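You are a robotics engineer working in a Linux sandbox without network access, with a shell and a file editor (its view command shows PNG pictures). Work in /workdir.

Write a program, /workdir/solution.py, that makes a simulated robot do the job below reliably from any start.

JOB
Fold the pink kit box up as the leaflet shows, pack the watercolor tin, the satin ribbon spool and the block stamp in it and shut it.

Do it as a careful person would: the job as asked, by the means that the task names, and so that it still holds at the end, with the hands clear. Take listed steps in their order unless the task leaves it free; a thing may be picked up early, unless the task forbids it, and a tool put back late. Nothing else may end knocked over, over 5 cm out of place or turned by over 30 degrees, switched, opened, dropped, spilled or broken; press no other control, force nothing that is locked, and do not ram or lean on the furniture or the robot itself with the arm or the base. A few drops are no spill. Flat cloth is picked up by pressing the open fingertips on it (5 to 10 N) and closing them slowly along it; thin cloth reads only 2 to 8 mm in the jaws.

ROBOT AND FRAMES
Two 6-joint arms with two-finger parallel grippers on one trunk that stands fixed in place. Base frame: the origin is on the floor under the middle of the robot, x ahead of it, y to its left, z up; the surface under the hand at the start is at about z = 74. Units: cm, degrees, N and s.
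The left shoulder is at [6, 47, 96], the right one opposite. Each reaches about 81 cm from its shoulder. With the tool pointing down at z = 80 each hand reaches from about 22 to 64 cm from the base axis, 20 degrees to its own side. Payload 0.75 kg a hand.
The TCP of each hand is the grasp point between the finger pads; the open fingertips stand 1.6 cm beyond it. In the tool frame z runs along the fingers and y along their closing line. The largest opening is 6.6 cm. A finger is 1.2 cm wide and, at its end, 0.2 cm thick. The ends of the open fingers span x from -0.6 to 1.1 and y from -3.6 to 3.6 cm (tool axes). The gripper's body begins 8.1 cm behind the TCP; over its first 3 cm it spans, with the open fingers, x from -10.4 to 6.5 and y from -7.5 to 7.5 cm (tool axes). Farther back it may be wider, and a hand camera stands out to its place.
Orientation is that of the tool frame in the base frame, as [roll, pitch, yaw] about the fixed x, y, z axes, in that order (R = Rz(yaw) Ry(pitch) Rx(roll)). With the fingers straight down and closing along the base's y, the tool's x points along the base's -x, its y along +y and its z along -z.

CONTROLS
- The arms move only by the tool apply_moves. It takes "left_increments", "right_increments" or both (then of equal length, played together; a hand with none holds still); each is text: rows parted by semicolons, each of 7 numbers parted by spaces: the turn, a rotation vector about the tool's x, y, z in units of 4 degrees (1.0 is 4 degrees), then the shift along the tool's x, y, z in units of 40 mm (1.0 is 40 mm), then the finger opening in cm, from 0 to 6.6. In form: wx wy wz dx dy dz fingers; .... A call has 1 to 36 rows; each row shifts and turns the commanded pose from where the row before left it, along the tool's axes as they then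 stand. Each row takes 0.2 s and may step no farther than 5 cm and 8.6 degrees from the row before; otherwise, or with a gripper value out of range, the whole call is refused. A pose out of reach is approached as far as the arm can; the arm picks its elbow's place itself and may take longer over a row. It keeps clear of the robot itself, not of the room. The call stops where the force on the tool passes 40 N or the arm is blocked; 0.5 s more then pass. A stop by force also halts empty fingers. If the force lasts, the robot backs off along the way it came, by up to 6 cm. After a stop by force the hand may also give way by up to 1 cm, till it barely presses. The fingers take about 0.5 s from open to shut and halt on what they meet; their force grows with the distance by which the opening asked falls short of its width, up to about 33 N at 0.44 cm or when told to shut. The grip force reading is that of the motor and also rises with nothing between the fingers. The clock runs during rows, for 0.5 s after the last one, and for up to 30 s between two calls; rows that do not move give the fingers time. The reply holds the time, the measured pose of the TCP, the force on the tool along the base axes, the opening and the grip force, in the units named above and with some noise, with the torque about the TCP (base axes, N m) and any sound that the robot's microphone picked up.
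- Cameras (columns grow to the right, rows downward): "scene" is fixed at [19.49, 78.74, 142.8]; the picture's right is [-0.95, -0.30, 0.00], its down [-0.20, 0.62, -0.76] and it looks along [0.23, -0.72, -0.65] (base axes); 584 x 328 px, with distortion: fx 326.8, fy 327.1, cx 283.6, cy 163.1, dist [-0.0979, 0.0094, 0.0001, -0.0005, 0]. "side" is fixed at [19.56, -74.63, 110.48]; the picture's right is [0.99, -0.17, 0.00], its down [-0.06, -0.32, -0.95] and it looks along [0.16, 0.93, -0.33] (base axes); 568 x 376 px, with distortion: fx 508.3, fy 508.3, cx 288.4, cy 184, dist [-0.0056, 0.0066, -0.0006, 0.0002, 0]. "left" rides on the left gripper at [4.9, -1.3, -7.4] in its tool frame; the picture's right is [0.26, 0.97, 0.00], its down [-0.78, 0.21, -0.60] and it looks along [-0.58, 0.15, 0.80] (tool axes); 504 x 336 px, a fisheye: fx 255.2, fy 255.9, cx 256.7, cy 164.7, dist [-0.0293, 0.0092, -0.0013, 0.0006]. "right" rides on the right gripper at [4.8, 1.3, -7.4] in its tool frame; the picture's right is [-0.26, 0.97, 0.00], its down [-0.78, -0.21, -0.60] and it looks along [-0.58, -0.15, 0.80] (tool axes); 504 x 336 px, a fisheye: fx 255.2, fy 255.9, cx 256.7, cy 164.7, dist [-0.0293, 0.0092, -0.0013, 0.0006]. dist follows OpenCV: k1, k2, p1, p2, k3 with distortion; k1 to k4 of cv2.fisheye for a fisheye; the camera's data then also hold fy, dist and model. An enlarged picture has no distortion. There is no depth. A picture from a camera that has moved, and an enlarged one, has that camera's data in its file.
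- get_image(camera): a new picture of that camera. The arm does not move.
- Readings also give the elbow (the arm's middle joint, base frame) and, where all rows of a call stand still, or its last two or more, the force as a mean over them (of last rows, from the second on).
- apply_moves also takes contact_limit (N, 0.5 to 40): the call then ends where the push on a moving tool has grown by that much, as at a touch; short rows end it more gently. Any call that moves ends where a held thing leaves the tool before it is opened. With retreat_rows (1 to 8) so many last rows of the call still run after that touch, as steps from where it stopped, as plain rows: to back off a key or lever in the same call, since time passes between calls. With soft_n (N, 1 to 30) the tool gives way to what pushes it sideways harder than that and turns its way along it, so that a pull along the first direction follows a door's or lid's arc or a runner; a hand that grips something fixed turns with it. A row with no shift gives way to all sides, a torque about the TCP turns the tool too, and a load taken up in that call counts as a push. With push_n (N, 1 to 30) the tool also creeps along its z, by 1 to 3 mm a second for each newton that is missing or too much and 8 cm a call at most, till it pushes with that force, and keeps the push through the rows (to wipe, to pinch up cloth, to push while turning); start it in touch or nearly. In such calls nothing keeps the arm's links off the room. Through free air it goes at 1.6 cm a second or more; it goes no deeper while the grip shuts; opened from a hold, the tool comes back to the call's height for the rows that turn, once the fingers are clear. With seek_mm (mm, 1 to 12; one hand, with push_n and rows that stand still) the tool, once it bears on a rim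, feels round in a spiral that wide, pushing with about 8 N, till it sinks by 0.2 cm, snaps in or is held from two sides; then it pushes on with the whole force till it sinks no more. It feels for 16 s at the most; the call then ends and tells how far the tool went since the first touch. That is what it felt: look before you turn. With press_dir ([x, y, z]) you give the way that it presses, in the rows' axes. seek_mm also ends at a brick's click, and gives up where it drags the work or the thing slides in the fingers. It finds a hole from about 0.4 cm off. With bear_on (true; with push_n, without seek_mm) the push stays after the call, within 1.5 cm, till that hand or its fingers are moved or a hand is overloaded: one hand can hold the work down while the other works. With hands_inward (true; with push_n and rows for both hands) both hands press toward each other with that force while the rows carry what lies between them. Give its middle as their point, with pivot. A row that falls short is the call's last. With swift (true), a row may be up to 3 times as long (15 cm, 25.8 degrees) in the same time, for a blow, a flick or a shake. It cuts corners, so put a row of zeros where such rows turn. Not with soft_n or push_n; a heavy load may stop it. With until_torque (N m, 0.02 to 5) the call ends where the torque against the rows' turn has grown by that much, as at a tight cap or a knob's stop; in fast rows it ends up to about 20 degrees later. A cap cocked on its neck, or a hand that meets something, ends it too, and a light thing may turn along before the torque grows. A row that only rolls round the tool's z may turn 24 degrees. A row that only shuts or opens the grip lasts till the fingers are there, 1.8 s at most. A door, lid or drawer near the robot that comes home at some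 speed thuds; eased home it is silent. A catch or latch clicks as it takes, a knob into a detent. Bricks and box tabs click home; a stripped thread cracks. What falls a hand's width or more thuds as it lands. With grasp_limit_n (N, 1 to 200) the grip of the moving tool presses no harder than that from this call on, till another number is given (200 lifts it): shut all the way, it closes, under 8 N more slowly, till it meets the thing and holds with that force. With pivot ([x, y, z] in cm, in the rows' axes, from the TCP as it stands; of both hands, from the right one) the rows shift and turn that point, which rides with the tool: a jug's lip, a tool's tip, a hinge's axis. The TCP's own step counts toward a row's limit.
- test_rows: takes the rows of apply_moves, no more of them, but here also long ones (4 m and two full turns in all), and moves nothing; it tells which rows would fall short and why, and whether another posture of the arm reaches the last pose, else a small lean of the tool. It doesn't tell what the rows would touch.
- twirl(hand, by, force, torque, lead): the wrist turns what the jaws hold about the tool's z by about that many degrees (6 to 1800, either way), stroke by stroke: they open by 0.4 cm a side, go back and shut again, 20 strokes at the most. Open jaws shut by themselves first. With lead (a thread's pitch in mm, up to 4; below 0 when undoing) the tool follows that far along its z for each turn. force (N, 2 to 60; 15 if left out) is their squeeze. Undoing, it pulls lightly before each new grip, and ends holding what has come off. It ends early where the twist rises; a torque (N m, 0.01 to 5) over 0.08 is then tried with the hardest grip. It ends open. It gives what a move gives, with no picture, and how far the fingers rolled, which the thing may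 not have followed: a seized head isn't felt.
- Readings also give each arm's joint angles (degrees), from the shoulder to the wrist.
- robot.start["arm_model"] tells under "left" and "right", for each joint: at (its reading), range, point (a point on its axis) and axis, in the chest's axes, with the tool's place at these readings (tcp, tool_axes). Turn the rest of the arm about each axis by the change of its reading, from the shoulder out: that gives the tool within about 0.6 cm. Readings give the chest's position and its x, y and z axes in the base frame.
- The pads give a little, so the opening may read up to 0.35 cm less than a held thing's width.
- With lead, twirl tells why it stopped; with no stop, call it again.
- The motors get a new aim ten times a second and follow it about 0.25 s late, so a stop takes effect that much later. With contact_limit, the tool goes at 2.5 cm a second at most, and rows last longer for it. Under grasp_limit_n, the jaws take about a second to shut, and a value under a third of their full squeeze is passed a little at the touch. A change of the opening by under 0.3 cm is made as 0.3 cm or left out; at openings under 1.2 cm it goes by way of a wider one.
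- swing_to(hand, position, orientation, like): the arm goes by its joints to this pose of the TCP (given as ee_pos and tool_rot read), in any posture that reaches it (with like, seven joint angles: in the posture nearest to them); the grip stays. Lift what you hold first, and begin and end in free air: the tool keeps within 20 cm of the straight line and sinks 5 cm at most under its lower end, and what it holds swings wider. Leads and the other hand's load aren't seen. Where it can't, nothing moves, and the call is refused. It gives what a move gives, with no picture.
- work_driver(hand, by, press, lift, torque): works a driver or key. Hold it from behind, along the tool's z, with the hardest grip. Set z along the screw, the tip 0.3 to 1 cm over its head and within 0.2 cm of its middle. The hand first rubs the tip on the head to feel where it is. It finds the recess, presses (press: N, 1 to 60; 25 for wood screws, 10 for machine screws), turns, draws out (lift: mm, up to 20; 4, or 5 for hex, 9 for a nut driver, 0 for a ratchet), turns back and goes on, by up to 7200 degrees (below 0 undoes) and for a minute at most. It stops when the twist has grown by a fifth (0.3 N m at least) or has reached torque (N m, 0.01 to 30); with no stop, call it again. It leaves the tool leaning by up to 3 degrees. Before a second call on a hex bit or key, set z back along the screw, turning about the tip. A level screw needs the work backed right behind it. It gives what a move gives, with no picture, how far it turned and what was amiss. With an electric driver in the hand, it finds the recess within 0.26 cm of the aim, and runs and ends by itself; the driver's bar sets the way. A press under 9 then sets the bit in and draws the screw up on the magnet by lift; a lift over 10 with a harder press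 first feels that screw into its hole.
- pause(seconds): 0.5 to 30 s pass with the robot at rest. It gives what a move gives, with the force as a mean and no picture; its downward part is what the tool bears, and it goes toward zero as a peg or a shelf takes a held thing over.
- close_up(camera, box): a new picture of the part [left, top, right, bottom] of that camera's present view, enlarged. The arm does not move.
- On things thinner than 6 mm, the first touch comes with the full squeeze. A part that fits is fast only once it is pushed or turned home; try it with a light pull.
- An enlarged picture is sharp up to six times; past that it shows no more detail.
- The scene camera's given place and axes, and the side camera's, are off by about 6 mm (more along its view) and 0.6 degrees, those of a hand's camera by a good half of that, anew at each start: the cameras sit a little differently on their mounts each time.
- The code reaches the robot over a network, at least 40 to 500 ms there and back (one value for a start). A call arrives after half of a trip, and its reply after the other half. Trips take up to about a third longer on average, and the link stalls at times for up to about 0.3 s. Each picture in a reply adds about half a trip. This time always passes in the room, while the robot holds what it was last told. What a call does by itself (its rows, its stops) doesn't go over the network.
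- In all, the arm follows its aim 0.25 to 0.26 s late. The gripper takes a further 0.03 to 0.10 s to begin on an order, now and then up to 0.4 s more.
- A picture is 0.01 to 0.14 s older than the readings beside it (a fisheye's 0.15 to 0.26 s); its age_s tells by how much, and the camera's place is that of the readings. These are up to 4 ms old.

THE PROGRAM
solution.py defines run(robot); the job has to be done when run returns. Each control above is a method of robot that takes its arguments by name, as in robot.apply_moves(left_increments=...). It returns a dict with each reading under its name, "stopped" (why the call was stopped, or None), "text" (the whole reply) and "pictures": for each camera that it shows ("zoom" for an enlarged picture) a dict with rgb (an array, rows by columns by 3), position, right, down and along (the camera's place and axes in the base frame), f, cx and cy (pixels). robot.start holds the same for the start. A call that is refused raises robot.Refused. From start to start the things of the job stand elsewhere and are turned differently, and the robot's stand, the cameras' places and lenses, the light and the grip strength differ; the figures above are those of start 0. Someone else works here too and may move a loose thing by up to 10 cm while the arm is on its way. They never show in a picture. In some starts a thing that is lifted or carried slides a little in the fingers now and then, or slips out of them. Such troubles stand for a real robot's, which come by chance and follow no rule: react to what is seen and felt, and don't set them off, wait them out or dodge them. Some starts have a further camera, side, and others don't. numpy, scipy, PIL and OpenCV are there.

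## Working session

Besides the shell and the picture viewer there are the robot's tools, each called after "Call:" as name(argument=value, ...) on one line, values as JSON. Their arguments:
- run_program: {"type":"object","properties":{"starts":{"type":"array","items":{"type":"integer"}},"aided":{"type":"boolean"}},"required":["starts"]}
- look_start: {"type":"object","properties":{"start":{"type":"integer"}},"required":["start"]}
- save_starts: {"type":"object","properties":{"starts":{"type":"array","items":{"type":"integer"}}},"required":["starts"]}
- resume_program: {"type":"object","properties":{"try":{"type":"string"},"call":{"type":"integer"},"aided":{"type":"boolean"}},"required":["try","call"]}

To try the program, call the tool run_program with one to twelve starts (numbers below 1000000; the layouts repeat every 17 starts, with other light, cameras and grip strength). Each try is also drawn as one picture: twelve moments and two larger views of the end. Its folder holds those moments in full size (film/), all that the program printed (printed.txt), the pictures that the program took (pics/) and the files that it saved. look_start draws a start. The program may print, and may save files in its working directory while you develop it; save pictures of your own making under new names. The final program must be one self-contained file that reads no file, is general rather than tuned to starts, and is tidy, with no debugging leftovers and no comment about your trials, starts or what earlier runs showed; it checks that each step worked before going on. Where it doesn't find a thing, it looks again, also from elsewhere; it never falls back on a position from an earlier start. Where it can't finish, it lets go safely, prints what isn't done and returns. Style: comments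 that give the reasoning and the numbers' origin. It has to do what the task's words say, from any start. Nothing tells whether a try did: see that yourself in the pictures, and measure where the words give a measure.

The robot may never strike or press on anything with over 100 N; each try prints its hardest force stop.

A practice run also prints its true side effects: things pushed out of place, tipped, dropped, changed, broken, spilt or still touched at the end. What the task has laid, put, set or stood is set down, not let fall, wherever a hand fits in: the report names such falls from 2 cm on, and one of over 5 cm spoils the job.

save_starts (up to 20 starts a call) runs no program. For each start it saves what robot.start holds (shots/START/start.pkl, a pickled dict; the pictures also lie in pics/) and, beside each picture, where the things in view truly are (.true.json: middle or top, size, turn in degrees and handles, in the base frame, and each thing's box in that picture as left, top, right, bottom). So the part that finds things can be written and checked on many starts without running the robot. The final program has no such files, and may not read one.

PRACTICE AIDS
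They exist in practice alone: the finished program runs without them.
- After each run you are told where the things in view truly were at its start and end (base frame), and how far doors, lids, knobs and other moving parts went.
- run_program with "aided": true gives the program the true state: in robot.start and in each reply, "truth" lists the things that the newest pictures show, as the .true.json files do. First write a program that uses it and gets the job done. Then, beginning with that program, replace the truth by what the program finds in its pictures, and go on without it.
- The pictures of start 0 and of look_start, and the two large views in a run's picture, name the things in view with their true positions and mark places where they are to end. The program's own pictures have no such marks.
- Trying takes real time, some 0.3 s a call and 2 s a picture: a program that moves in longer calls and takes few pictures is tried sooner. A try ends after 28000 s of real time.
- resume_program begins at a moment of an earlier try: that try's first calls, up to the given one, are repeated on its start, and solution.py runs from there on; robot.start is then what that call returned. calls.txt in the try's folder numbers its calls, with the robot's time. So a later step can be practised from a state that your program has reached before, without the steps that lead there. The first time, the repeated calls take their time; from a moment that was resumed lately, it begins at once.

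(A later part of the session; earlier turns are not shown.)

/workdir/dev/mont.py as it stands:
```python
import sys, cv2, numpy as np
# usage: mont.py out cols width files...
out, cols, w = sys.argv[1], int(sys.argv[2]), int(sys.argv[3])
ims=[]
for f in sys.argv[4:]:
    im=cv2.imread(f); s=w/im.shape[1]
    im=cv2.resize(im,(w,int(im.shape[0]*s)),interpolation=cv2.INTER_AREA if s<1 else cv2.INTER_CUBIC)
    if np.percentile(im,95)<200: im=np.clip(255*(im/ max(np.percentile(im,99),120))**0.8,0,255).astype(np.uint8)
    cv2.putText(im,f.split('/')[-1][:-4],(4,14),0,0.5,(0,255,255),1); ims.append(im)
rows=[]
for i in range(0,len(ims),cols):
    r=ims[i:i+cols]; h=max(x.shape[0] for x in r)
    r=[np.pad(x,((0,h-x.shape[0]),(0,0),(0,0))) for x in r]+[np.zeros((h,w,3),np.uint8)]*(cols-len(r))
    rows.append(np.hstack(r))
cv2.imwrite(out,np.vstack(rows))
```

Call:
run_program(starts=[17,18], aided=true)

```text
start 17: the program ran to its end; ended at 756 s after 358 calls; force stops 4, the hardest at 40 N; side effects: none; picture: runs/061_start17/film.png
truly, at the start (base frame, cm): pink kit box middle [34.3, 12.3, 74.1], turned 0.0 degrees; watercolor tin middle [30.4, -16.0, 74.8], turned 59.0 degrees; pink kit box inside top [34.3, 12.5, 74.3], turned 0.0 degrees; satin ribbon spool middle [50.9, -9.7, 74.8], turned -133.0 degrees; block stamp middle [52.4, -24.3, 74.8], turned -85.0 degrees; pink kit box inner wall middle [34.3, -5.5, 74.1], turned to -0.0 degrees (shut 90.0, open 0.0); pink kit box wall top middle [34.3, -2.0, 74.1], turned to -0.0 degrees (shut 90.0, open 0.0); pink kit box front wall middle [34.3, 1.5, 74.1], turned to -0.0 degrees (shut 90.0, open 0.0); pink kit box left side middle [22.5, 12.3, 74.1], turned to -0.0 degrees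 (shut 90.0, open 0.0); pink kit box right side middle [46.1, 12.3, 74.1], turned to -0.0 degrees (shut 90.0, open 0.0); pink kit box back wall middle [34.3, 23.1, 74.1], turned to -0.0 degrees (shut 90.0, open 0.0); pink kit box left front ear middle [22.5, 2.0, 74.1], turned to -0.0 degrees (shut 90.0, open 0.0); pink kit box right front ear middle [46.1, 2.0, 74.1], turned to -0.0 degrees (shut 90.0, open 0.0); pink kit box left back ear middle [22.5, 22.6, 74.1], turned to 0.0 degrees (shut 90.0, open 0.0); pink kit box right back ear middle [46.1, 22.6, 74.1], turned to 0.0 degrees (shut 90.0, open 0.0); pink kit box lid middle [34.3, 33.4, 74.1], turned to -0.0 degrees (shut 90.0, open 0.0)
truly, at the end (base frame, cm): pink kit box middle [41.2, 11.1, 74.2], turned 2.0 degrees; watercolor tin middle [41.1, -25.9, 74.8], turned 30.0 degrees; pink kit box inside top [41.2, 11.2, 74.3], turned 2.0 degrees; satin ribbon spool middle [44.2, -33.9, 74.8], turned -133.0 degrees; block stamp middle [52.4, -24.3, 74.8], turned -85.0 degrees; pink kit box left back ear middle [30.1, 20.3, 77.2], turned to -40.3 degrees (shut 90.0, open 0.0); pink kit box left lid wing middle [29.8, 32.2, 74.2], turned to 0.0 degrees (shut 90.0, open 0.0); pink kit box lid middle [40.4, 32.2, 74.1], turned to -0.0 degrees (shut 90.0, open 0.0); pink kit box back wall middle [40.8, 21.9, 74.1], turned to -0.0 degrees (shut 90.0, open 0.0); pink kit box lid flap middle [40.1, 42.0, 74.2], turned to 0.0 degrees (shut 90.0, open 0.0); pink kit box left side middle [32.4, 10.8, 77.3], turned to 87.3 degrees (shut 90.0, open 0.0); pink kit box inner wall middle [41.6, -2.2, 82.5], turned to 14.4 degrees (shut 90.0, open 0.0); pink kit box right back ear middle [51.5, 21.0, 77.2], turned to -42.0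 degrees (shut 90.0, open 0.0); pink kit box right lid wing middle [51.0, 32.9, 74.2], turned to 0.0 degrees (shut 90.0, open 0.0); pink kit box wall top middle [41.6, -0.8, 79.3], turned to 1.4 degrees (shut 90.0, open 0.0); pink kit box right side middle [49.9, 11.4, 77.3], turned to 88.5 degrees (shut 90.0, open 0.0)
truly, parts that move: pink kit box inner wall turns from 90 (shut) to 0 (open) degrees: -0 at the start, -0 to 32.3 on the way, 14.4 at the end; pink kit box wall top turns from 90 (shut) to 0 (open) degrees: -0 at the start, -0 to 9.6 on the way, 1.4 at the end; pink kit box front wall turns from 90 (shut) to 0 (open) degrees: -0 at the start, -0.1 to 90.7 on the way, 51 at the end; pink kit box left side turns from 90 (shut) to 0 (open) degrees: -0 at the start, -0 to 159.4 on the way, 87.3 at the end; pink kit box right side turns from 90 (shut) to 0 (open) degrees: -0 at the start, -0 to 160.4 on the way, 88.5 at the end; pink kit box back wall turns from 90 (shut) to 0 (open) degrees: -0 at the start, -0 to 0.6 on the way, -0 at the end; pink kit box left front ear turns from 90 (shut) to 0 (open) degrees: -0 at the start, -72.7 to 153 on the way, 88 at the end; pink kit box right front ear turns from 90 (shut) to 0 (open) degrees: -0 at the start, -75.6 to 150.6 on the way, 86.7 at the end
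 TROUBLE at call 286 box [40.9, 5.8, 74.1] 3.0 tilt 0 frontearL=102.3 frontearR=102.1 front=90.7 rim=3.6
   left tip [0.19 5.25 0.35] gap 0.0 F [-2.5  2.4  4.5] q [ 36.  38. 103.  57.  31.  78.]
   right tip [ 1.55 -8.51  6.02] gap 2.75 F [5.8 4.1 3.7] q [42. 40. 82. 36. 42. 17.]
   see[298] 0.96 [40.8, 10.7] 3.0 err [-0.13 -0.24 -0.41] frontearL=88.1? frontearR=86.8? front=50.8? rim=1.3 !! rim 20 not 1, inner -7 not 14
   see[303] 0.91 [40.8, 10.7] 3.0 err [-0.13 -0.2  -0.45]  !! rim 18 not 1, inner -5 not 14
   see[309] 0.92 [40.5, 5.7] 0.0 err [-0.18 -0.17 -0.21] front=48.7 !! rim 15 not 1, inner -2 not 14
   see[314] 0.97 [40.5, 5.7] 0.0 err [-0.17 -0.19 -0.22]  !! rim 15 not 1, inner -2 not 14
   [318] STOP stopped in row 19 (right hand): the force on the tool passed its limit at 40 N (the readin [-0.8, -0.3, 3.1] [7.3, 1.5, 1.2]
Trouble: a move was stopped: stopped in row 19 (right hand): the force on the tool passed its limit at 40 N (the readings are from after the stop); the commanded pose is now the measured one
   TROUBLE at call 318 box [40.9, 6.0, 74.1] 1.0 tilt 0 frontearL=100.7 sideR=88.8 frontearR=100.6 front=90.7 rim=3.5
   left tip [0.18 5.24 0.34] gap 0.0 F [-0.8 -0.3  3.1] q [ 35.  39. 103.  57.  32.  76.]
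   right tip [ 1.65 -8.45  6.08] gap 2.53 F [7.3 1.5 1.2] q [41. 39. 85. 41. 39. 13.]
   see[330] 0.95 [40.8, 10.9] 1.0 err [-0.19 -0.21  0.4 ] frontearL=88.0? frontearR=86.7? front=50.9? rim=1.2 !! rim 16 not 1, inner -1 not 14
   see[335] 0.94 [40.8, 10.9] 1.0 err [-0.18 -0.17  0.41]  !! rim 15 not 1, inner -0 not 14
   see[341] 0.95 [40.5, 6.1] 0.0 err [-0.21 -0.29 -0.17] frontearL=85.2 front=47.9 !! rim 13 not 1, inner 1 not 14
   see[346] 0.97 [40.5, 6.1] 0.0 err [-0.2  -0.3  -0.18]  !! rim 13 not 1, inner 1 not 14
   [350] STOP stopped in row 20 (right hand): the force on the tool passed its limit at 40 N (the readin [-2.1, 0.7, 3.1] [6.8, 3.2, 2.3]
Trouble: a move was stopped: stopped in row 20 (right hand): the force on the tool passed its limit at 40 N (the readings are from after the stop); the commanded pose is now the measured one
   TROUBLE at call 350 box [41.1, 6.5, 74.1] 2.0 tilt 0 sideL=87.3 frontearL=101.8 frontearR=101.6 front=90.7 rim=3.8
   left tip [0.32 5.32 0.35] gap 0.0 F [-2.1  0.7  3.1] q [ 35.  38. 103.  57.  32.  76.]
   right tip [ 1.45 -8.34  6.08] gap 2.53 F [6.8 3.2 2.3] q [42. 40. 84. 39. 39. 15.]
GAVE UP front_wall box [41.2, 11.1, 74.2] 2.0 tilt 0 frontearL=88.0? frontearR=86.7? front=51.0? rim=1.4

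start 18: the program ran to its end; ended at 1177 s after 574 calls; force stops 1, the hardest at 40 N; side effects: none; picture: runs/061_start18/film.png
truly, at the start (base frame, cm): pink kit box middle [37.3, 11.4, 74.1], turned -25.0 degrees; watercolor tin middle [34.4, -20.7, 74.8], turned 73.0 degrees; pink kit box inside top [37.4, 11.6, 74.3], turned -25.0 degrees; satin ribbon spool middle [57.6, -26.6, 74.8], turned 1.0 degrees; block stamp middle [44.9, -19.6, 74.8], turned 173.0 degrees; pink kit box left front ear middle [22.3, 7.0, 74.1], turned to -0.0 degrees (shut 90.0, open 0.0); pink kit box front wall middle [32.8, 1.6, 74.1], turned to -0.0 degrees (shut 90.0, open 0.0); pink kit box wall top middle [31.3, -1.6, 74.1], turned to -0.0 degrees (shut 90.0, open 0.0); pink kit box left side middle [26.6, 16.4, 74.1], turned to -0.0 degrees (shut 90.0, open 0.0); pink kit box inner wall middle [29.9, -4.7, 74.1], turned to -0.0 degrees (shut 90.0, open 0.0); pink kit box right front ear middle [43.7, -2.8, 74.1], turned to -0.0 degrees (shut 90.0, open 0.0); pink kit box left back ear middle [30.9, 25.7, 74.1], turned to 0.0 degrees (shut 90.0, open 0.0); pink kit box right side middle [48.0, 6.5, 74.1], turned to -0.0 degrees (shut 90.0, open 0.0); pink kit box back wall middle [41.8, 21.3, 74.1], turned to -0.0 degrees (shut 90.0, open 0.0); pink kit box right back ear middle [52.3, 15.8, 74.1], turned to 0.0 degrees (shut 90.0, open 0.0); pink kit box lid middle [46.1, 30.6, 74.1], turned to -0.0 degrees (shut 90.0, open 0.0)
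truly, at the end (base frame, cm): pink kit box middle [39.1, -3.8, 74.1], turned 0.0 degrees; watercolor tin middle [36.2, -3.3, 75.1], turned 90.0 degrees; pink kit box inside top [39.1, -3.6, 74.3], turned 0.0 degrees; satin ribbon spool middle [41.8, -0.5, 75.1], turned 71.0 degrees; block stamp middle [42.1, -6.6, 75.1], turned -91.0 degrees; pink kit box wall top middle [39.1, -11.1, 80.5], turned to 84.1 degrees (shut 90.0, open 0.0); pink kit box left front ear middle [33.5, -11.1, 77.3], turned to 89.6 degrees (shut 90.0, open 0.0); pink kit box front wall middle [39.1, -11.4, 77.3], turned to 89.6 degrees (shut 90.0, open 0.0); pink kit box inner wall middle [39.1, -10.7, 77.4], turned to 95.2 degrees (shut 90.0, open 0.0); pink kit box lid flap middle [39.1, -10.3, 77.1], turned to 85.4 degrees (shut 90.0, open 0.0); pink kit box right front ear middle [44.8, -11.1, 77.3], turned to 89.6 degrees (shut 90.0, open 0.0); pink kit box lid middle [39.1, -3.1, 80.1], turned to 94.5 degrees (shut 90.0, open 0.0); pink kit box left side middle [30.5, -3.7, 77.3], turned to 90.8 degrees (shut 90.0, open 0.0); pink kit box left lid wing middle [31.2, -3.3, 77.7], turned to 96.6 degrees (shut 90.0, open 0.0); pink kit box right lid wing middle [47.0, -3.3, 77.7], turned to 97.9 degrees (shut 90.0, open 0.0); pink kit box right side middle [47.8, -3.8, 77.3], turned to 90.7 degrees (shut 90.0, open 0.0)
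truly, parts that move: pink kit box left front ear turns from 90 (shut) to 0 (open) degrees: -0 at the start, -73 to 152.4 on the way, 89.6 at the end; pink kit box front wall turns from 90 (shut) to 0 (open) degrees: -0 at the start, -0.1 to 90.5 on the way, 89.6 at the end; pink kit box wall top turns from 90 (shut) to 0 (open) degrees: -0 at the start, -0.1 to 96.9 on the way, 84.1 at the end; pink kit box left side turns from 90 (shut) to 0 (open) degrees: -0 at the start, -0 to 159.5 on the way, 90.8 at the end; pink kit box inner wall turns from 90 (shut) to 0 (open) degrees: -0 at the start, -0 to 109.4 on the way, 95.2 at the end; pink kit box right front ear turns from 90 (shut) to 0 (open) degrees: -0 at the start, -76.4 to 150.7 on the way, 89.6 at the end; pink kit box left back ear turns from 90 (shut) to 0 (open) degrees: 0 at the start, -72.9 to 153.9 on the way, 89.5 at the end; pink kit box right side turns from 90 (shut) to 0 (open) degrees: -0 at the start, -0 to 160.6 on the way, 90.7 at the end
tamp 0.72 [-0.    0.05 -0.  ] [34.8, -24.1, 74.8]
   move right stamp [ 34.76 -24.12] lean 0 -> [42.47 -6.  ] 90 ([34.8, -24.1, 74.8], -120.0, 0)
   spot[494] stamp 0.72 [-0.04 -0.02 -0.  ] [34.8, -24.1, 74.8]
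   move right stamp [ 34.8  -24.05] lean 0 -> [42.47 -6.  ] 90 ([34.8, -24.1, 74.8], -120.0, 0)
   spot[498] stamp 0.73 [-0.    0.05 -0.  ] [34.8, -24.1, 74.8]
   move right stamp [ 34.76 -24.12] lean 0 -> [42.47 -6.  ] 90 ([34.8, -24.1, 74.8], -120.0, 0)
Trouble: the block stamp does not get into the box
   TROUBLE at call 498 box [39.4, -3.3, 74.1] 0.0 tilt 0 
   left tip [-6.75 32.26 18.49] gap 6.59 F [ 0.1 -0.2 -0.3] q [ 28.  -4. 118.   9.  64. -39.]
   right tip [ -5.61 -22.47   7.21] gap 6.37 F [0.9 0.6 4.5] q [ 38.  15. 118.  -1.  47. -26.]
   see[510] 0.93 [39.4, -3.3] 0.0 err [ 0.06 -0.   -0.19]  !! frontearL 84 not 90, frontearR 83 not 90, rim 63 not 84, inner 77 not 95
   spot[516] stamp 0.74 [-0.    0.05 -0.  ] [34.8, -24.1, 74.8]
   move right stamp [ 34.76 -24.12] lean 0 -> [42.45 -6.01] 90 ([34.8, -24.1, 74.8], -120.0, 0)
   spot[520] stamp 0.71 [-0.    0.05 -0.  ] [34.8, -24.1, 74.8]
   move right stamp [ 34.76 -24.12] lean 0 -> [42.45 -6.01] 90 ([34.8, -24.1, 74.8], -120.0, 0)
   spot[524] stamp 0.74 [-0.    0.05 -0.  ] [34.8, -24.1, 74.8]
   move right stamp [ 34.76 -24.12] lean 0 -> [42.45 -6.01] 90 ([42.4, -6.1, 75.1], -91.0, 0)
   spot[537] stamp 0.77 [-0.01 -0.06 -0.5 ] [42.4, -6.1, 75.1]
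   move right r tin [ 44.14 -30.  ] lean 0 -> [36.71 -3.1 ] 90 ([36.5, -2.9, 75.1], 90.0, 0)
MARK fill call 552 t=1119.2 box [39.4, -3.3, 74.1] 0.0 tilt 0 
   see[556] 0.91 [39.4, -3.3] 0.0 err [ 0.09 -0.03 -0.1 ]  !! frontearL 83 not 90, frontearR 83 not 90, rim 63 not 84, inner 78 not 95
   . lid lid box [39.4, -3.3, 74.2] 0.0 tilt 0 backearL=90.0 backearR=90.0 front=90.3 back=90.4 lid=52.7
   . ready lid box [39.1, -3.8, 74.1] 0.0 tilt 0 front=89.6
   . tuck lid box [39.1, -3.7, 74.1] 0.0 tilt 0 back=84.4 lid=62.7 flap=102.3
   . tuck lid box [39.1, -3.7, 74.1] 0.0 tilt 0 back=86.5 lid=75.1 flap=103.6
   . tuck lid box [39.1, -3.7, 74.1] 0.0 tilt 0 flap=95.9
   . home lid box [39.1, -3.8, 74.1] 0.0 tilt 0 back=87.9 lid=83.0 flap=94.5
   . pressed lid box [39.1, -3.8, 74.1] 0.0 tilt 0 lid=94.5 wingR=97.9 flap=85.4
   see[574] 0.86 [39.1, -3.8] 0.0 err [ 0.12  0.02 -0.15]  !! frontearL 83 not 90, frontearR 83 not 90, rim 63 not 84, inner 77 not 95, wingL 90 not 97, wingR 90 not 98
MARK shut call 574 t=1176.0 box [39.1, -3.8, 74.1] 0.0 tilt 0
```

View /workdir/runs/061_start18/film.png

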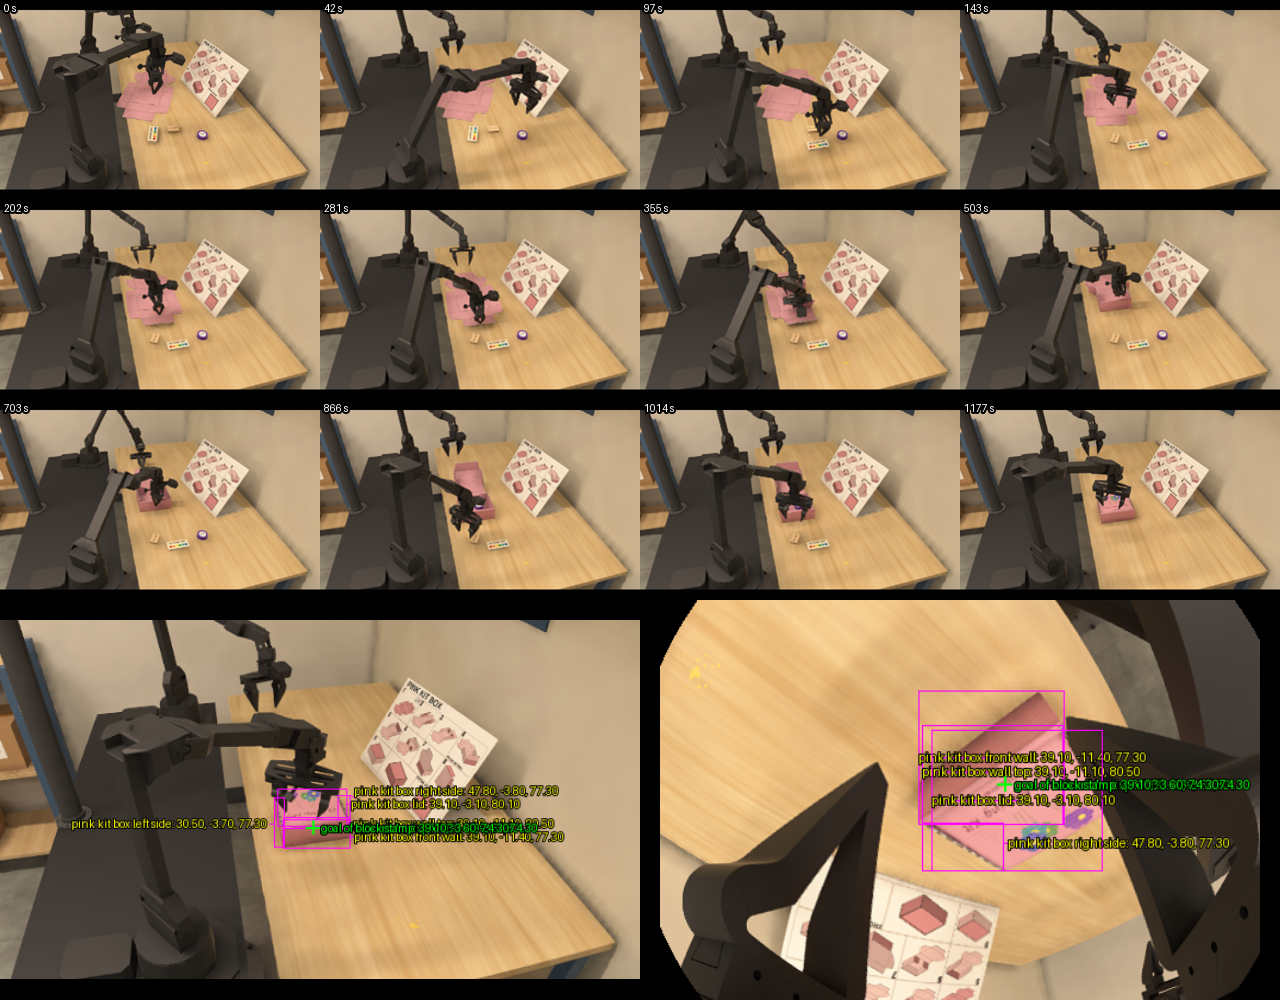

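```bash
cd /workdir && cp -r src keep/src_061; cut -c1-190 runs/061_start18/printed.txt | head -90
```

```text
MARK look_round call 48 t=71.4 box [37.3, 11.4, 74.1] -25.0 tilt 0 
   move right r tin [ 34.36 -20.77] lean 0 -> [ 44. -30.] 0 ([44.2, -30.1, 74.8], 0.0, 0)
   move right stamp [ 44.89 -19.49] lean 0 -> [ 35. -24.] 60 ([34.8, -24.1, 74.8], -120.0, 0)
MARK make_ready call 124 t=178.2 box [39.9, 5.4, 74.2] -2.0 tilt 0 
   . pinch inner 6.34 box [39.9, 6.0, 74.2] -2.0 tilt 0 rim=10.2 inner=31.4
   see[138] 0.94 [39.9, 6.0] -2.0 err [ 0.07 -0.17 -0.22] rim=0.2 inner=11.5  
   . pinch sideR 5.98 box [38.9, 6.1, 74.1] -1.0 tilt 0 sideR=39.0
   see[153] 0.99 [38.8, 6.1] -1.0 err [ 0.09 -0.18 -0.24] sideR=16.7  
   [164] STOP stopped in row 2 (left hand): the force on the tool passed its limit at 40 N (the readings [1.1, -2.2, 5.6] [-2.8, -1.5, 0.1]
Trouble: a move was stopped: stopped in row 2 (left hand): the force on the tool passed its limit at 40 N (the readings are from after the stop); the commanded pose is now the measured one
   TROUBLE at call 164 box [38.8, 6.0, 74.1] -1.0 tilt 0 
   left tip [-12.32   3.45  -0.18] gap 6.59 F [ 1.1 -2.2  5.6] q [ 62.  32. 109.  -3.  33. -31.]
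   right tip [ -1.15 -17.99  14.51] gap 6.59 F [-2.8 -1.5  0.1] q [ 43.  18. 100.  18.  49. -61.]
   . pinch inner 6.24 box [39.7, 5.7, 74.2] -1.0 tilt 0 rim=9.2 inner=46.4
   see[201] 0.99 [39.7, 5.7] -1.0 err [ 0.12 -0.1   0.11] rim=-0.0 inner=21.4  
   . pinch sideL 6.34 box [40.4, 5.7, 74.1] -1.0 tilt 0 sideL=41.1
   see[214] 0.97 [40.4, 5.7] 0.0 err [ 0.12 -0.13 -0.49] sideL=17.8  
MARK break_creases call 214 t=321.0 box [40.4, 5.7, 74.2] 0.0 tilt 0 
   . over sideR box [40.1, 5.7, 74.1] 1.0 tilt 0 sideR=160.6 frontearR=-76.4 backearR=-76.3
   see[230] 0.94 [40.1, 5.7] 1.0 err [ 0.08 -0.11  0.18] sideR=95.1 frontearR=-42.6 backearR=-42.6  
   . over sideL box [40.2, 5.7, 74.1] 1.0 tilt 0 sideL=159.5 frontearL=-73.0 backearL=-72.9
   see[237] 0.97 [40.2, 5.7] 1.0 err [ 0.04 -0.14 -0.18] sideL=94.1 frontearL=-40.5 backearL=-40.5  
MARK sides call 239 t=386.0 box [40.2, 5.7, 74.2] 1.0 tilt 0 
   . ear frontearR 2.27 box [40.2, 5.7, 74.1] 1.0 tilt 0 sideR=89.4 frontearR=150.7
   see[253] 0.93 [40.1, 5.7] 1.0 err [ 0.14 -0.13 -0.44] sideR=91.9 frontearR=86.5  
   . ear frontearL 2.24 box [40.1, 5.7, 74.1] 1.0 tilt 0 sideL=89.9 frontearL=152.4
   see[260] 0.94 [40.2, 5.7] 1.0 err [ 0.02 -0.13 -0.44] sideL=87.2 frontearL=87.6  
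MARK front_ears call 260 t=447.0 box [40.2, 5.7, 74.1] 1.0 tilt 0 
   . raised front box [40.2, 5.7, 74.1] 1.0 tilt 0 frontearL=88.5 sideR=90.6 frontearR=89.1 front=79.6 rim=8.8 inner=37.5
   see[266] 0.95 [40.2, 5.7] 1.0 err [ 0.04 -0.12 -0.46] frontearL=87.6 frontearR=87.2 front=42.1 rim=1.4 inner=22.6  
   [271] heard: click, click
MARK front_wall call 274 t=496.6 box [39.9, 5.5, 74.2] -1.0 tilt 0 sideL=90.0 frontearL=89.6 frontearR=89.6 front=89.6 rim=84.1 inner=95.3
   . ear backearR 2.24 box [39.9, 5.4, 74.2] 0.0 tilt 0 backearR=151.5 inner=96.0
   see[289] 0.92 [39.8, 5.5] 0.0 err [ 0.12 -0.1   0.1 ] backearR=87.0  
   . ear backearL 2.24 box [39.9, 5.4, 74.2] 0.0 tilt 0 sideL=90.9 backearL=153.9
   see[296] 0.91 [39.9, 5.4] 0.0 err [ 0.15 -0.07 -0.26] backearL=88.4 !! rim 78 not 84
MARK back_ears call 296 t=555.1 box [39.9, 5.4, 74.2] 0.0 tilt 0 
   . hooked back box [39.9, 5.1, 75.6] 0.0 tilt 11 back=-1.9? lid=1.5
   . raised back box [40.0, 5.3, 74.2] -1.0 tilt 0 backearR=89.3 back=84.2 lid=9.7 flap=3.4
   see[306] 0.76 [40.0, 5.3] -1.0 err [ 0.09 -0.19  0.34] backearR=87.0 back=36.1 flap=1.4 !! rim 77 not 84
   . bent wingL 0.19 box [40.0, 5.4, 74.1] -1.0 tilt 0 lid=2.0 wingL=111.2
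   see[312] 0.89 [40.0, 5.4] -1.0 err [ 0.11 -0.17  0.36] lid=-1.6 wingL=60.6 !! rim 75 not 84
   . bent wingR 0.19 box [40.0, 5.4, 74.2] 0.0 tilt 0 wingR=111.1
   see[318] 0.88 [40.0, 5.4] -1.0 err [ 0.11 -0.1   0.36] wingR=60.6 !! rim 73 not 85
   . bent flap 0.19 box [40.0, 5.4, 74.1] -1.0 tilt 0 lid=0.2 flap=99.5
   see[325] 0.88 [40.0, 5.4] -1.0 err [ 0.15 -0.08  0.07] lid=-1.2 flap=57.1 !! frontearL 84 not 90, frontearR 84 not 90, rim 71 not 85
MARK bend_lid_parts call 325 t=657.2 box [40.0, 5.4, 74.1] -1.0 tilt 0 
   . over wingR box [40.0, 5.4, 74.2] -1.0 tilt 0 lid=0.0 wingR=166.4
   see[332] 0.92 [40.0, 5.4] -1.0 err [ 0.08 -0.19  0.25] wingR=98.7 !! frontearL 83 not 90, frontearR 84 not 90, rim 69 not 85
   . over wingL box [40.0, 5.4, 74.2] -1.0 tilt 0 wingL=163.6
   see[338] 0.92 [40.0, 5.4] -1.0 err [ 0.11 -0.16  0.22] wingL=97.1 !! frontearL 83 not 90, frontearR 83 not 90, rim 67 not 85
MARK crease_wings call 338 t=697.1 box [40.0, 5.4, 74.2] -1.0 tilt 0 
   . hooked back box [39.9, 5.1, 75.7] 0.0 tilt 11 
   . raised back box [40.0, 5.3, 74.2] -1.0 tilt 0 lid=7.4
   see[348] 0.93 [40.0, 5.3] -1.0 err [ 0.15 -0.01 -0.01] lid=0.2 !! frontearL 83 not 90, frontearR 83 not 90, rim 65 not 85
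   see[353] 0.94 [39.4, -3.3] 0.0 err [ 0.12  0.05 -0.13] back=38.0 !! frontearL 83 not 90, frontearR 83 not 90, rim 64 not 85
   see[358] 0.89 [39.4, -3.3] 0.0 err [ 0.09  0.02 -0.12] inner=95.2 !! frontearL 83 not 90, frontearR 83 not 90, rim 64 not 84
MARK open_for_packing call 358 t=737.2 box [39.4, -3.3, 74.1] 0.0 tilt 0 
   move right spool [ 57.6  -26.45] lean 8 -> [42.3  -0.19] 70 ([42.1, -0.1, 75.1], 71.0, 0)
   spot[378] stamp 0.73 [ 0.06  0.01 -0.  ] [34.8, -24.1, 74.8]
   move right stamp [ 34.8  -24.05] lean 0 -> [42.48 -5.99] 90 ([34.8, -24.1, 74.8], -120.0, 0)
   spot[382] stamp 0.71 [ 0.03  0.11 -0.  ] [34.8, -24.1, 74.8]
   move right stamp [ 34.8  -24.05] lean 0 -> [42.48 -5.99] 90 ([34.8, -24.1, 74.8], -120.0, 0)
   spot[386] stamp 0.71 [ 0.06  0.01 -0.  ] [34.8, -24.1, 74.8]
   move right stamp [ 34.86 -24.09] lean 0 -> [42.48 -5.99] 90 ([34.8, -24.1, 74.8], -120.0, 0)
   spot[390] stamp 0.73 [-0.    0.05 -0.  ] [34.8, -24.1, 74.8]
   move right stamp [ 34.8  -24.05] lean 0 -> [42.48 -5.99] 90 ([34.8, -24.1, 74.8], -120.0, 0)
   spot[394] stamp 0.73 [ 0.06  0.01 -0.  ] [34.8, -24.1, 74.8]
   move right stamp [ 34.86 -24.09] lean 0 -> [42.48 -5.99] 90 ([34.8, -24.1, 74.8], -120.0, 0)
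   spot[398] stamp 0.71 [ 0.06  0.01 -0.  ] [34.8, -24.1, 74.8]
   move right stamp [ 34.86 -24.09] lean 0 -> [42.48 -5.99] 90 ([34.8, -24.1, 74.8], -120.0, 0)
   spot[402] stamp 0.71 [-0.    0.05 -0.  ] [34.8, -24.1, 74.8]
   move right stamp [ 34.8  -24.05] lean 0 -> [42.48 -5.99] 90 ([34.8, -24.1, 74.8], -120.0, 0)
   spot[406] stamp 0.72 [ 0.06  0.01 -0.  ] [34.8, -24.1, 74.8]
   move right stamp [ 34.8  -24.05] lean 0 -> [42.48 -5.99] 90 ([34.8, -24.1, 74.8], -120.0, 0)
Trouble: the block stamp does not get into the box
   TROUBLE at call 406 box [39.4, -3.3, 74.1] 0.0 tilt 0 
   left tip [-6.73 31.96 18.77] gap 6.59 F [ 0.7 -0.4  0.7] q [ 29.  -4. 118.   9.  64. -40.]
   right tip [ -5.56 -22.43   7.07] gap 6.37 F [1.  1.  4.6] q [ 38.  15. 118.  -2.  47. -26.]
   see[418] 0.91 [39.4, -3.3] 0.0 err [ 0.07 -0.01 -0.18]  !! frontearL 84 not 90, frontearR 83 not 90, rim 64 not 84
   spot[424] stamp 0.73 [-0.04 -0.02 -0.  ] [34.8, -24.1, 74.8]
   move right stamp [ 34.76 -24.12] lean 0 -> [42.46 -6.02] 90 ([34.8, -24.1, 74.8], -120.0, 0)
   spot[428] stamp 0.71 [-0.    0.05 -0.  ] [34.8, -24.1, 74.8]
   move right stamp [ 34.8  -24.05] lean 0 -> [42.46 -6.02] 90 ([34.8, -24.1, 74.8], -120.0, 0)
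   spot[432] stamp 0.72 [-0.    0.05 -0.  ] [34.8, -24.1, 74.8]
   move right stamp [ 34.76 -24.12] lean 0 -> [42.46 -6.02] 90 ([34.8, -24.1, 74.8], -120.0, 0)
   spot[436] stamp 0.72 [-0.    0.05 -0.  ] [34.8, -24.1, 74.8]
   move right stamp [ 34.76 -24.12] lean 0 -> [42.46 -6.02] 90 ([34.8, -24.1, 74.8], -120.0, 0)
   spot[440] stamp 0.73 [-0.    0.05 -0.  ] [34.8, -24.1, 74.8]
   move right stamp [ 34.8  -24.05] lean 0 -> [42.46 -6.02] 90 ([34.8, -24.1, 74.8], -120.0, 0)
```

```bash
cd /workdir && cut -c1-190 runs/061_start17/printed.txt | head -48
```

```text
   see[5] 0.94 [34.3, 12.3] 0.0 err [-0.18 -0.32  0.2 ]   
MARK look_round call 48 t=79.2 box [34.3, 12.3, 74.1] 0.0 tilt 0 
   move right r tin [ 30.14 -16.09] lean 0 -> [ 41. -24.] 30 ([41.3, -23.8, 74.8], 30.0, 0)
   move right r tin [ 41.05 -23.8 ] lean 0 -> [ 41. -24.] 30 ([41.2, -24.1, 74.8], 30.0, 0)
   move right spool [50.64 -9.65] lean 8 -> [ 44. -34.] 0 ([44.2, -33.9, 74.8], -133.0, 0)
MARK make_ready call 130 t=209.1 box [40.1, 5.3, 74.2] 1.0 tilt 0 
   . pinch inner 6.3 box [40.1, 5.6, 74.2] 1.0 tilt 0 rim=9.6 inner=32.3
   see[144] 0.91 [40.1, 5.5] 1.0 err [-0.22 -0.19 -0.26] rim=0.1 inner=12.0  
   [154] STOP stopped in row 19 (left hand): the held thing left the tool; the commanded pose is now the [-1.1, 0.5, -1.7] [0.3, -0.2, -1.3]
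   . pinch sideR 5.41 box [39.4, 5.6, 74.1] 1.0 tilt 0 sideR=14.4
   . pinch sideL 6.34 box [41.8, 5.9, 74.1] 1.0 tilt 0 sideL=41.9
   see[175] 0.92 [41.8, 5.8] 1.0 err [-0.18 -0.14  0.03] sideL=18.4  
MARK break_creases call 175 t=289.5 box [41.8, 5.8, 74.2] 1.0 tilt 0 
   move right r tin [ 40.95 -24.19] lean 0 -> [ 41. -26.] 30 ([41.1, -25.9, 74.8], 30.0, 0)
   . over sideR box [39.8, 5.0, 74.1] 2.0 tilt 0 sideR=160.4 frontearR=-75.6 backearR=-75.6
   see[216] 0.93 [39.8, 5.0] 2.0 err [-0.15 -0.14  0.11] sideR=95.2 frontearR=-42.2 backearR=-42.2  
   . over sideL box [39.8, 5.0, 74.1] 2.0 tilt 0 sideL=159.4 frontearL=-72.7 backearL=-72.6
   see[223] 0.95 [39.8, 5.0] 2.0 err [-0.1  -0.15 -0.28] sideL=94.2 frontearL=-40.5 backearL=-40.4  
MARK sides call 225 t=401.4 box [39.9, 5.0, 74.2] 2.0 tilt 0 
   . ear frontearR 2.24 box [39.9, 5.0, 74.1] 2.0 tilt 0 sideR=87.6 frontearR=150.6
   see[239] 0.92 [39.9, 5.0] 2.0 err [-0.16 -0.1  -0.3 ] sideR=90.2 frontearR=86.7  
   . ear frontearL 2.18 box [39.9, 5.0, 74.1] 2.0 tilt 0 sideL=93.0 frontearL=153.0
   see[246] 0.95 [39.9, 5.0] 2.0 err [-0.16 -0.08 -0.26] sideL=88.3 frontearL=88.1  
MARK front_ears call 246 t=465.9 box [39.9, 5.0, 74.1] 2.0 tilt 0 
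   . raised front box [39.9, 5.0, 74.1] 2.0 tilt 0 frontearL=89.0 frontearR=89.2 front=82.9 rim=6.4 inner=21.0
   see[252] 0.97 [39.9, 5.0] 2.0 err [-0.13 -0.12 -0.27] frontearL=88.1 frontearR=86.7 front=44.0 rim=1.4 inner=14.3  
   [254] STOP stopped in row 13 (right hand): the force on the tool passed its limit at 40 N (the readin [-1.9, 1.6, 3.1] [6.1, 1.8, 3.2]
Trouble: a move was stopped: stopped in row 13 (right hand): the force on the tool passed its limit at 40 N (the readings are from after the stop); the commanded pose is now the measured one
   TROUBLE at call 254 box [40.3, 5.3, 74.1] 3.0 tilt 0 frontearL=102.1 sideR=89.5 frontearR=101.9 front=90.7 rim=3.8
   left tip [0.19 5.14 0.34] gap 0.0 F [-1.9  1.6  3.1] q [ 37.  38. 104.  59.  30.  78.]
   right tip [ 1.34 -8.37  6.1 ] gap 2.3 F [6.1 1.8 3.2] q [41. 38. 87. 45. 39.  7.]
   see[266] 0.96 [40.2, 9.6] 4.0 err [-0.11 -0.11 -0.4 ] frontearL=88.0? frontearR=86.8? front=50.2? rim=1.4  
   see[277] 0.92 [40.5, 5.4] 1.0 err [-0.15 -0.13 -0.16] front=48.4  
   [286] STOP stopped in row 20 (right hand): the force on the tool passed its limit at 40 N (the readin [-2.5, 2.4, 4.5] [5.8, 4.1, 3.7]
Trouble: a move was stopped: stopped in row 20 (right hand): the force on the tool passed its limit at 40 N (the readings are from after the stop); the commanded pose is now the measured one
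   TROUBLE at call 286 box [40.9, 5.8, 74.1] 3.0 tilt 0 frontearL=102.3 frontearR=102.1 front=90.7 rim=3.6
   left tip [0.19 5.25 0.35] gap 0.0 F [-2.5  2.4  4.5] q [ 36.  38. 103.  57.  31.  78.]
   right tip [ 1.55 -8.51  6.02] gap 2.75 F [5.8 4.1 3.7] q [42. 40. 82. 36. 42. 17.]
   see[298] 0.96 [40.8, 10.7] 3.0 err [-0.13 -0.24 -0.41] frontearL=88.1? frontearR=86.8? front=50.8? rim=1.3 !! rim 20 not 1, inner -7 not 14
   see[303] 0.91 [40.8, 10.7] 3.0 err [-0.13 -0.2  -0.45]  !! rim 18 not 1, inner -5 not 14
   see[309] 0.92 [40.5, 5.7] 0.0 err [-0.18 -0.17 -0.21] front=48.7 !! rim 15 not 1, inner -2 not 14
   see[314] 0.97 [40.5, 5.7] 0.0 err [-0.17 -0.19 -0.22]  !! rim 15 not 1, inner -2 not 14
   [318] STOP stopped in row 19 (right hand): the force on the tool passed its limit at 40 N (the readin [-0.8, -0.3, 3.1] [7.3, 1.5, 1.2]
Trouble: a move was stopped: stopped in row 19 (right hand): the force on the tool passed its limit at 40 N (the readings are from after the stop); the commanded pose is now the measured one
   TROUBLE at call 318 box [40.9, 6.0, 74.1] 1.0 tilt 0 frontearL=100.7 sideR=88.8 frontearR=100.6 front=90.7 rim=3.5
   left tip [0.18 5.24 0.34] gap 0.0 F [-0.8 -0.3  3.1] q [ 35.  39. 103.  57.  32.  76.]
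   right tip [ 1.65 -8.45  6.08] gap 2.53 F [7.3 1.5 1.2] q [41. 39. 85. 41. 39. 13.]
   see[330] 0.95 [40.8, 10.9] 1.0 err [-0.19 -0.21  0.4 ] frontearL=88.0? frontearR=86.7? front=50.9? rim=1.2 !! rim 16 not 1, inner -1 not 14
```

```bash
cd /workdir && ls runs/061_start18/pics | tail -8; ls runs/061_start17/s | grep trouble | grep png | head -4; python3 dev/mont.py pics/m.png 3 560 $(ls runs/061_start18/pics/*.png | tail -4) $(ls runs/061_start17/s/*trouble*.png | head -4 | grep -E "right|side")
```

```text
626_zoom.json
626_zoom.png
627_zoom.json
627_zoom.png
628_left.json
628_left.png
629_right.json
629_right.png
255_trouble_scene.png
256_trouble_right.png
257_trouble_left.png
258_trouble_side.png
```

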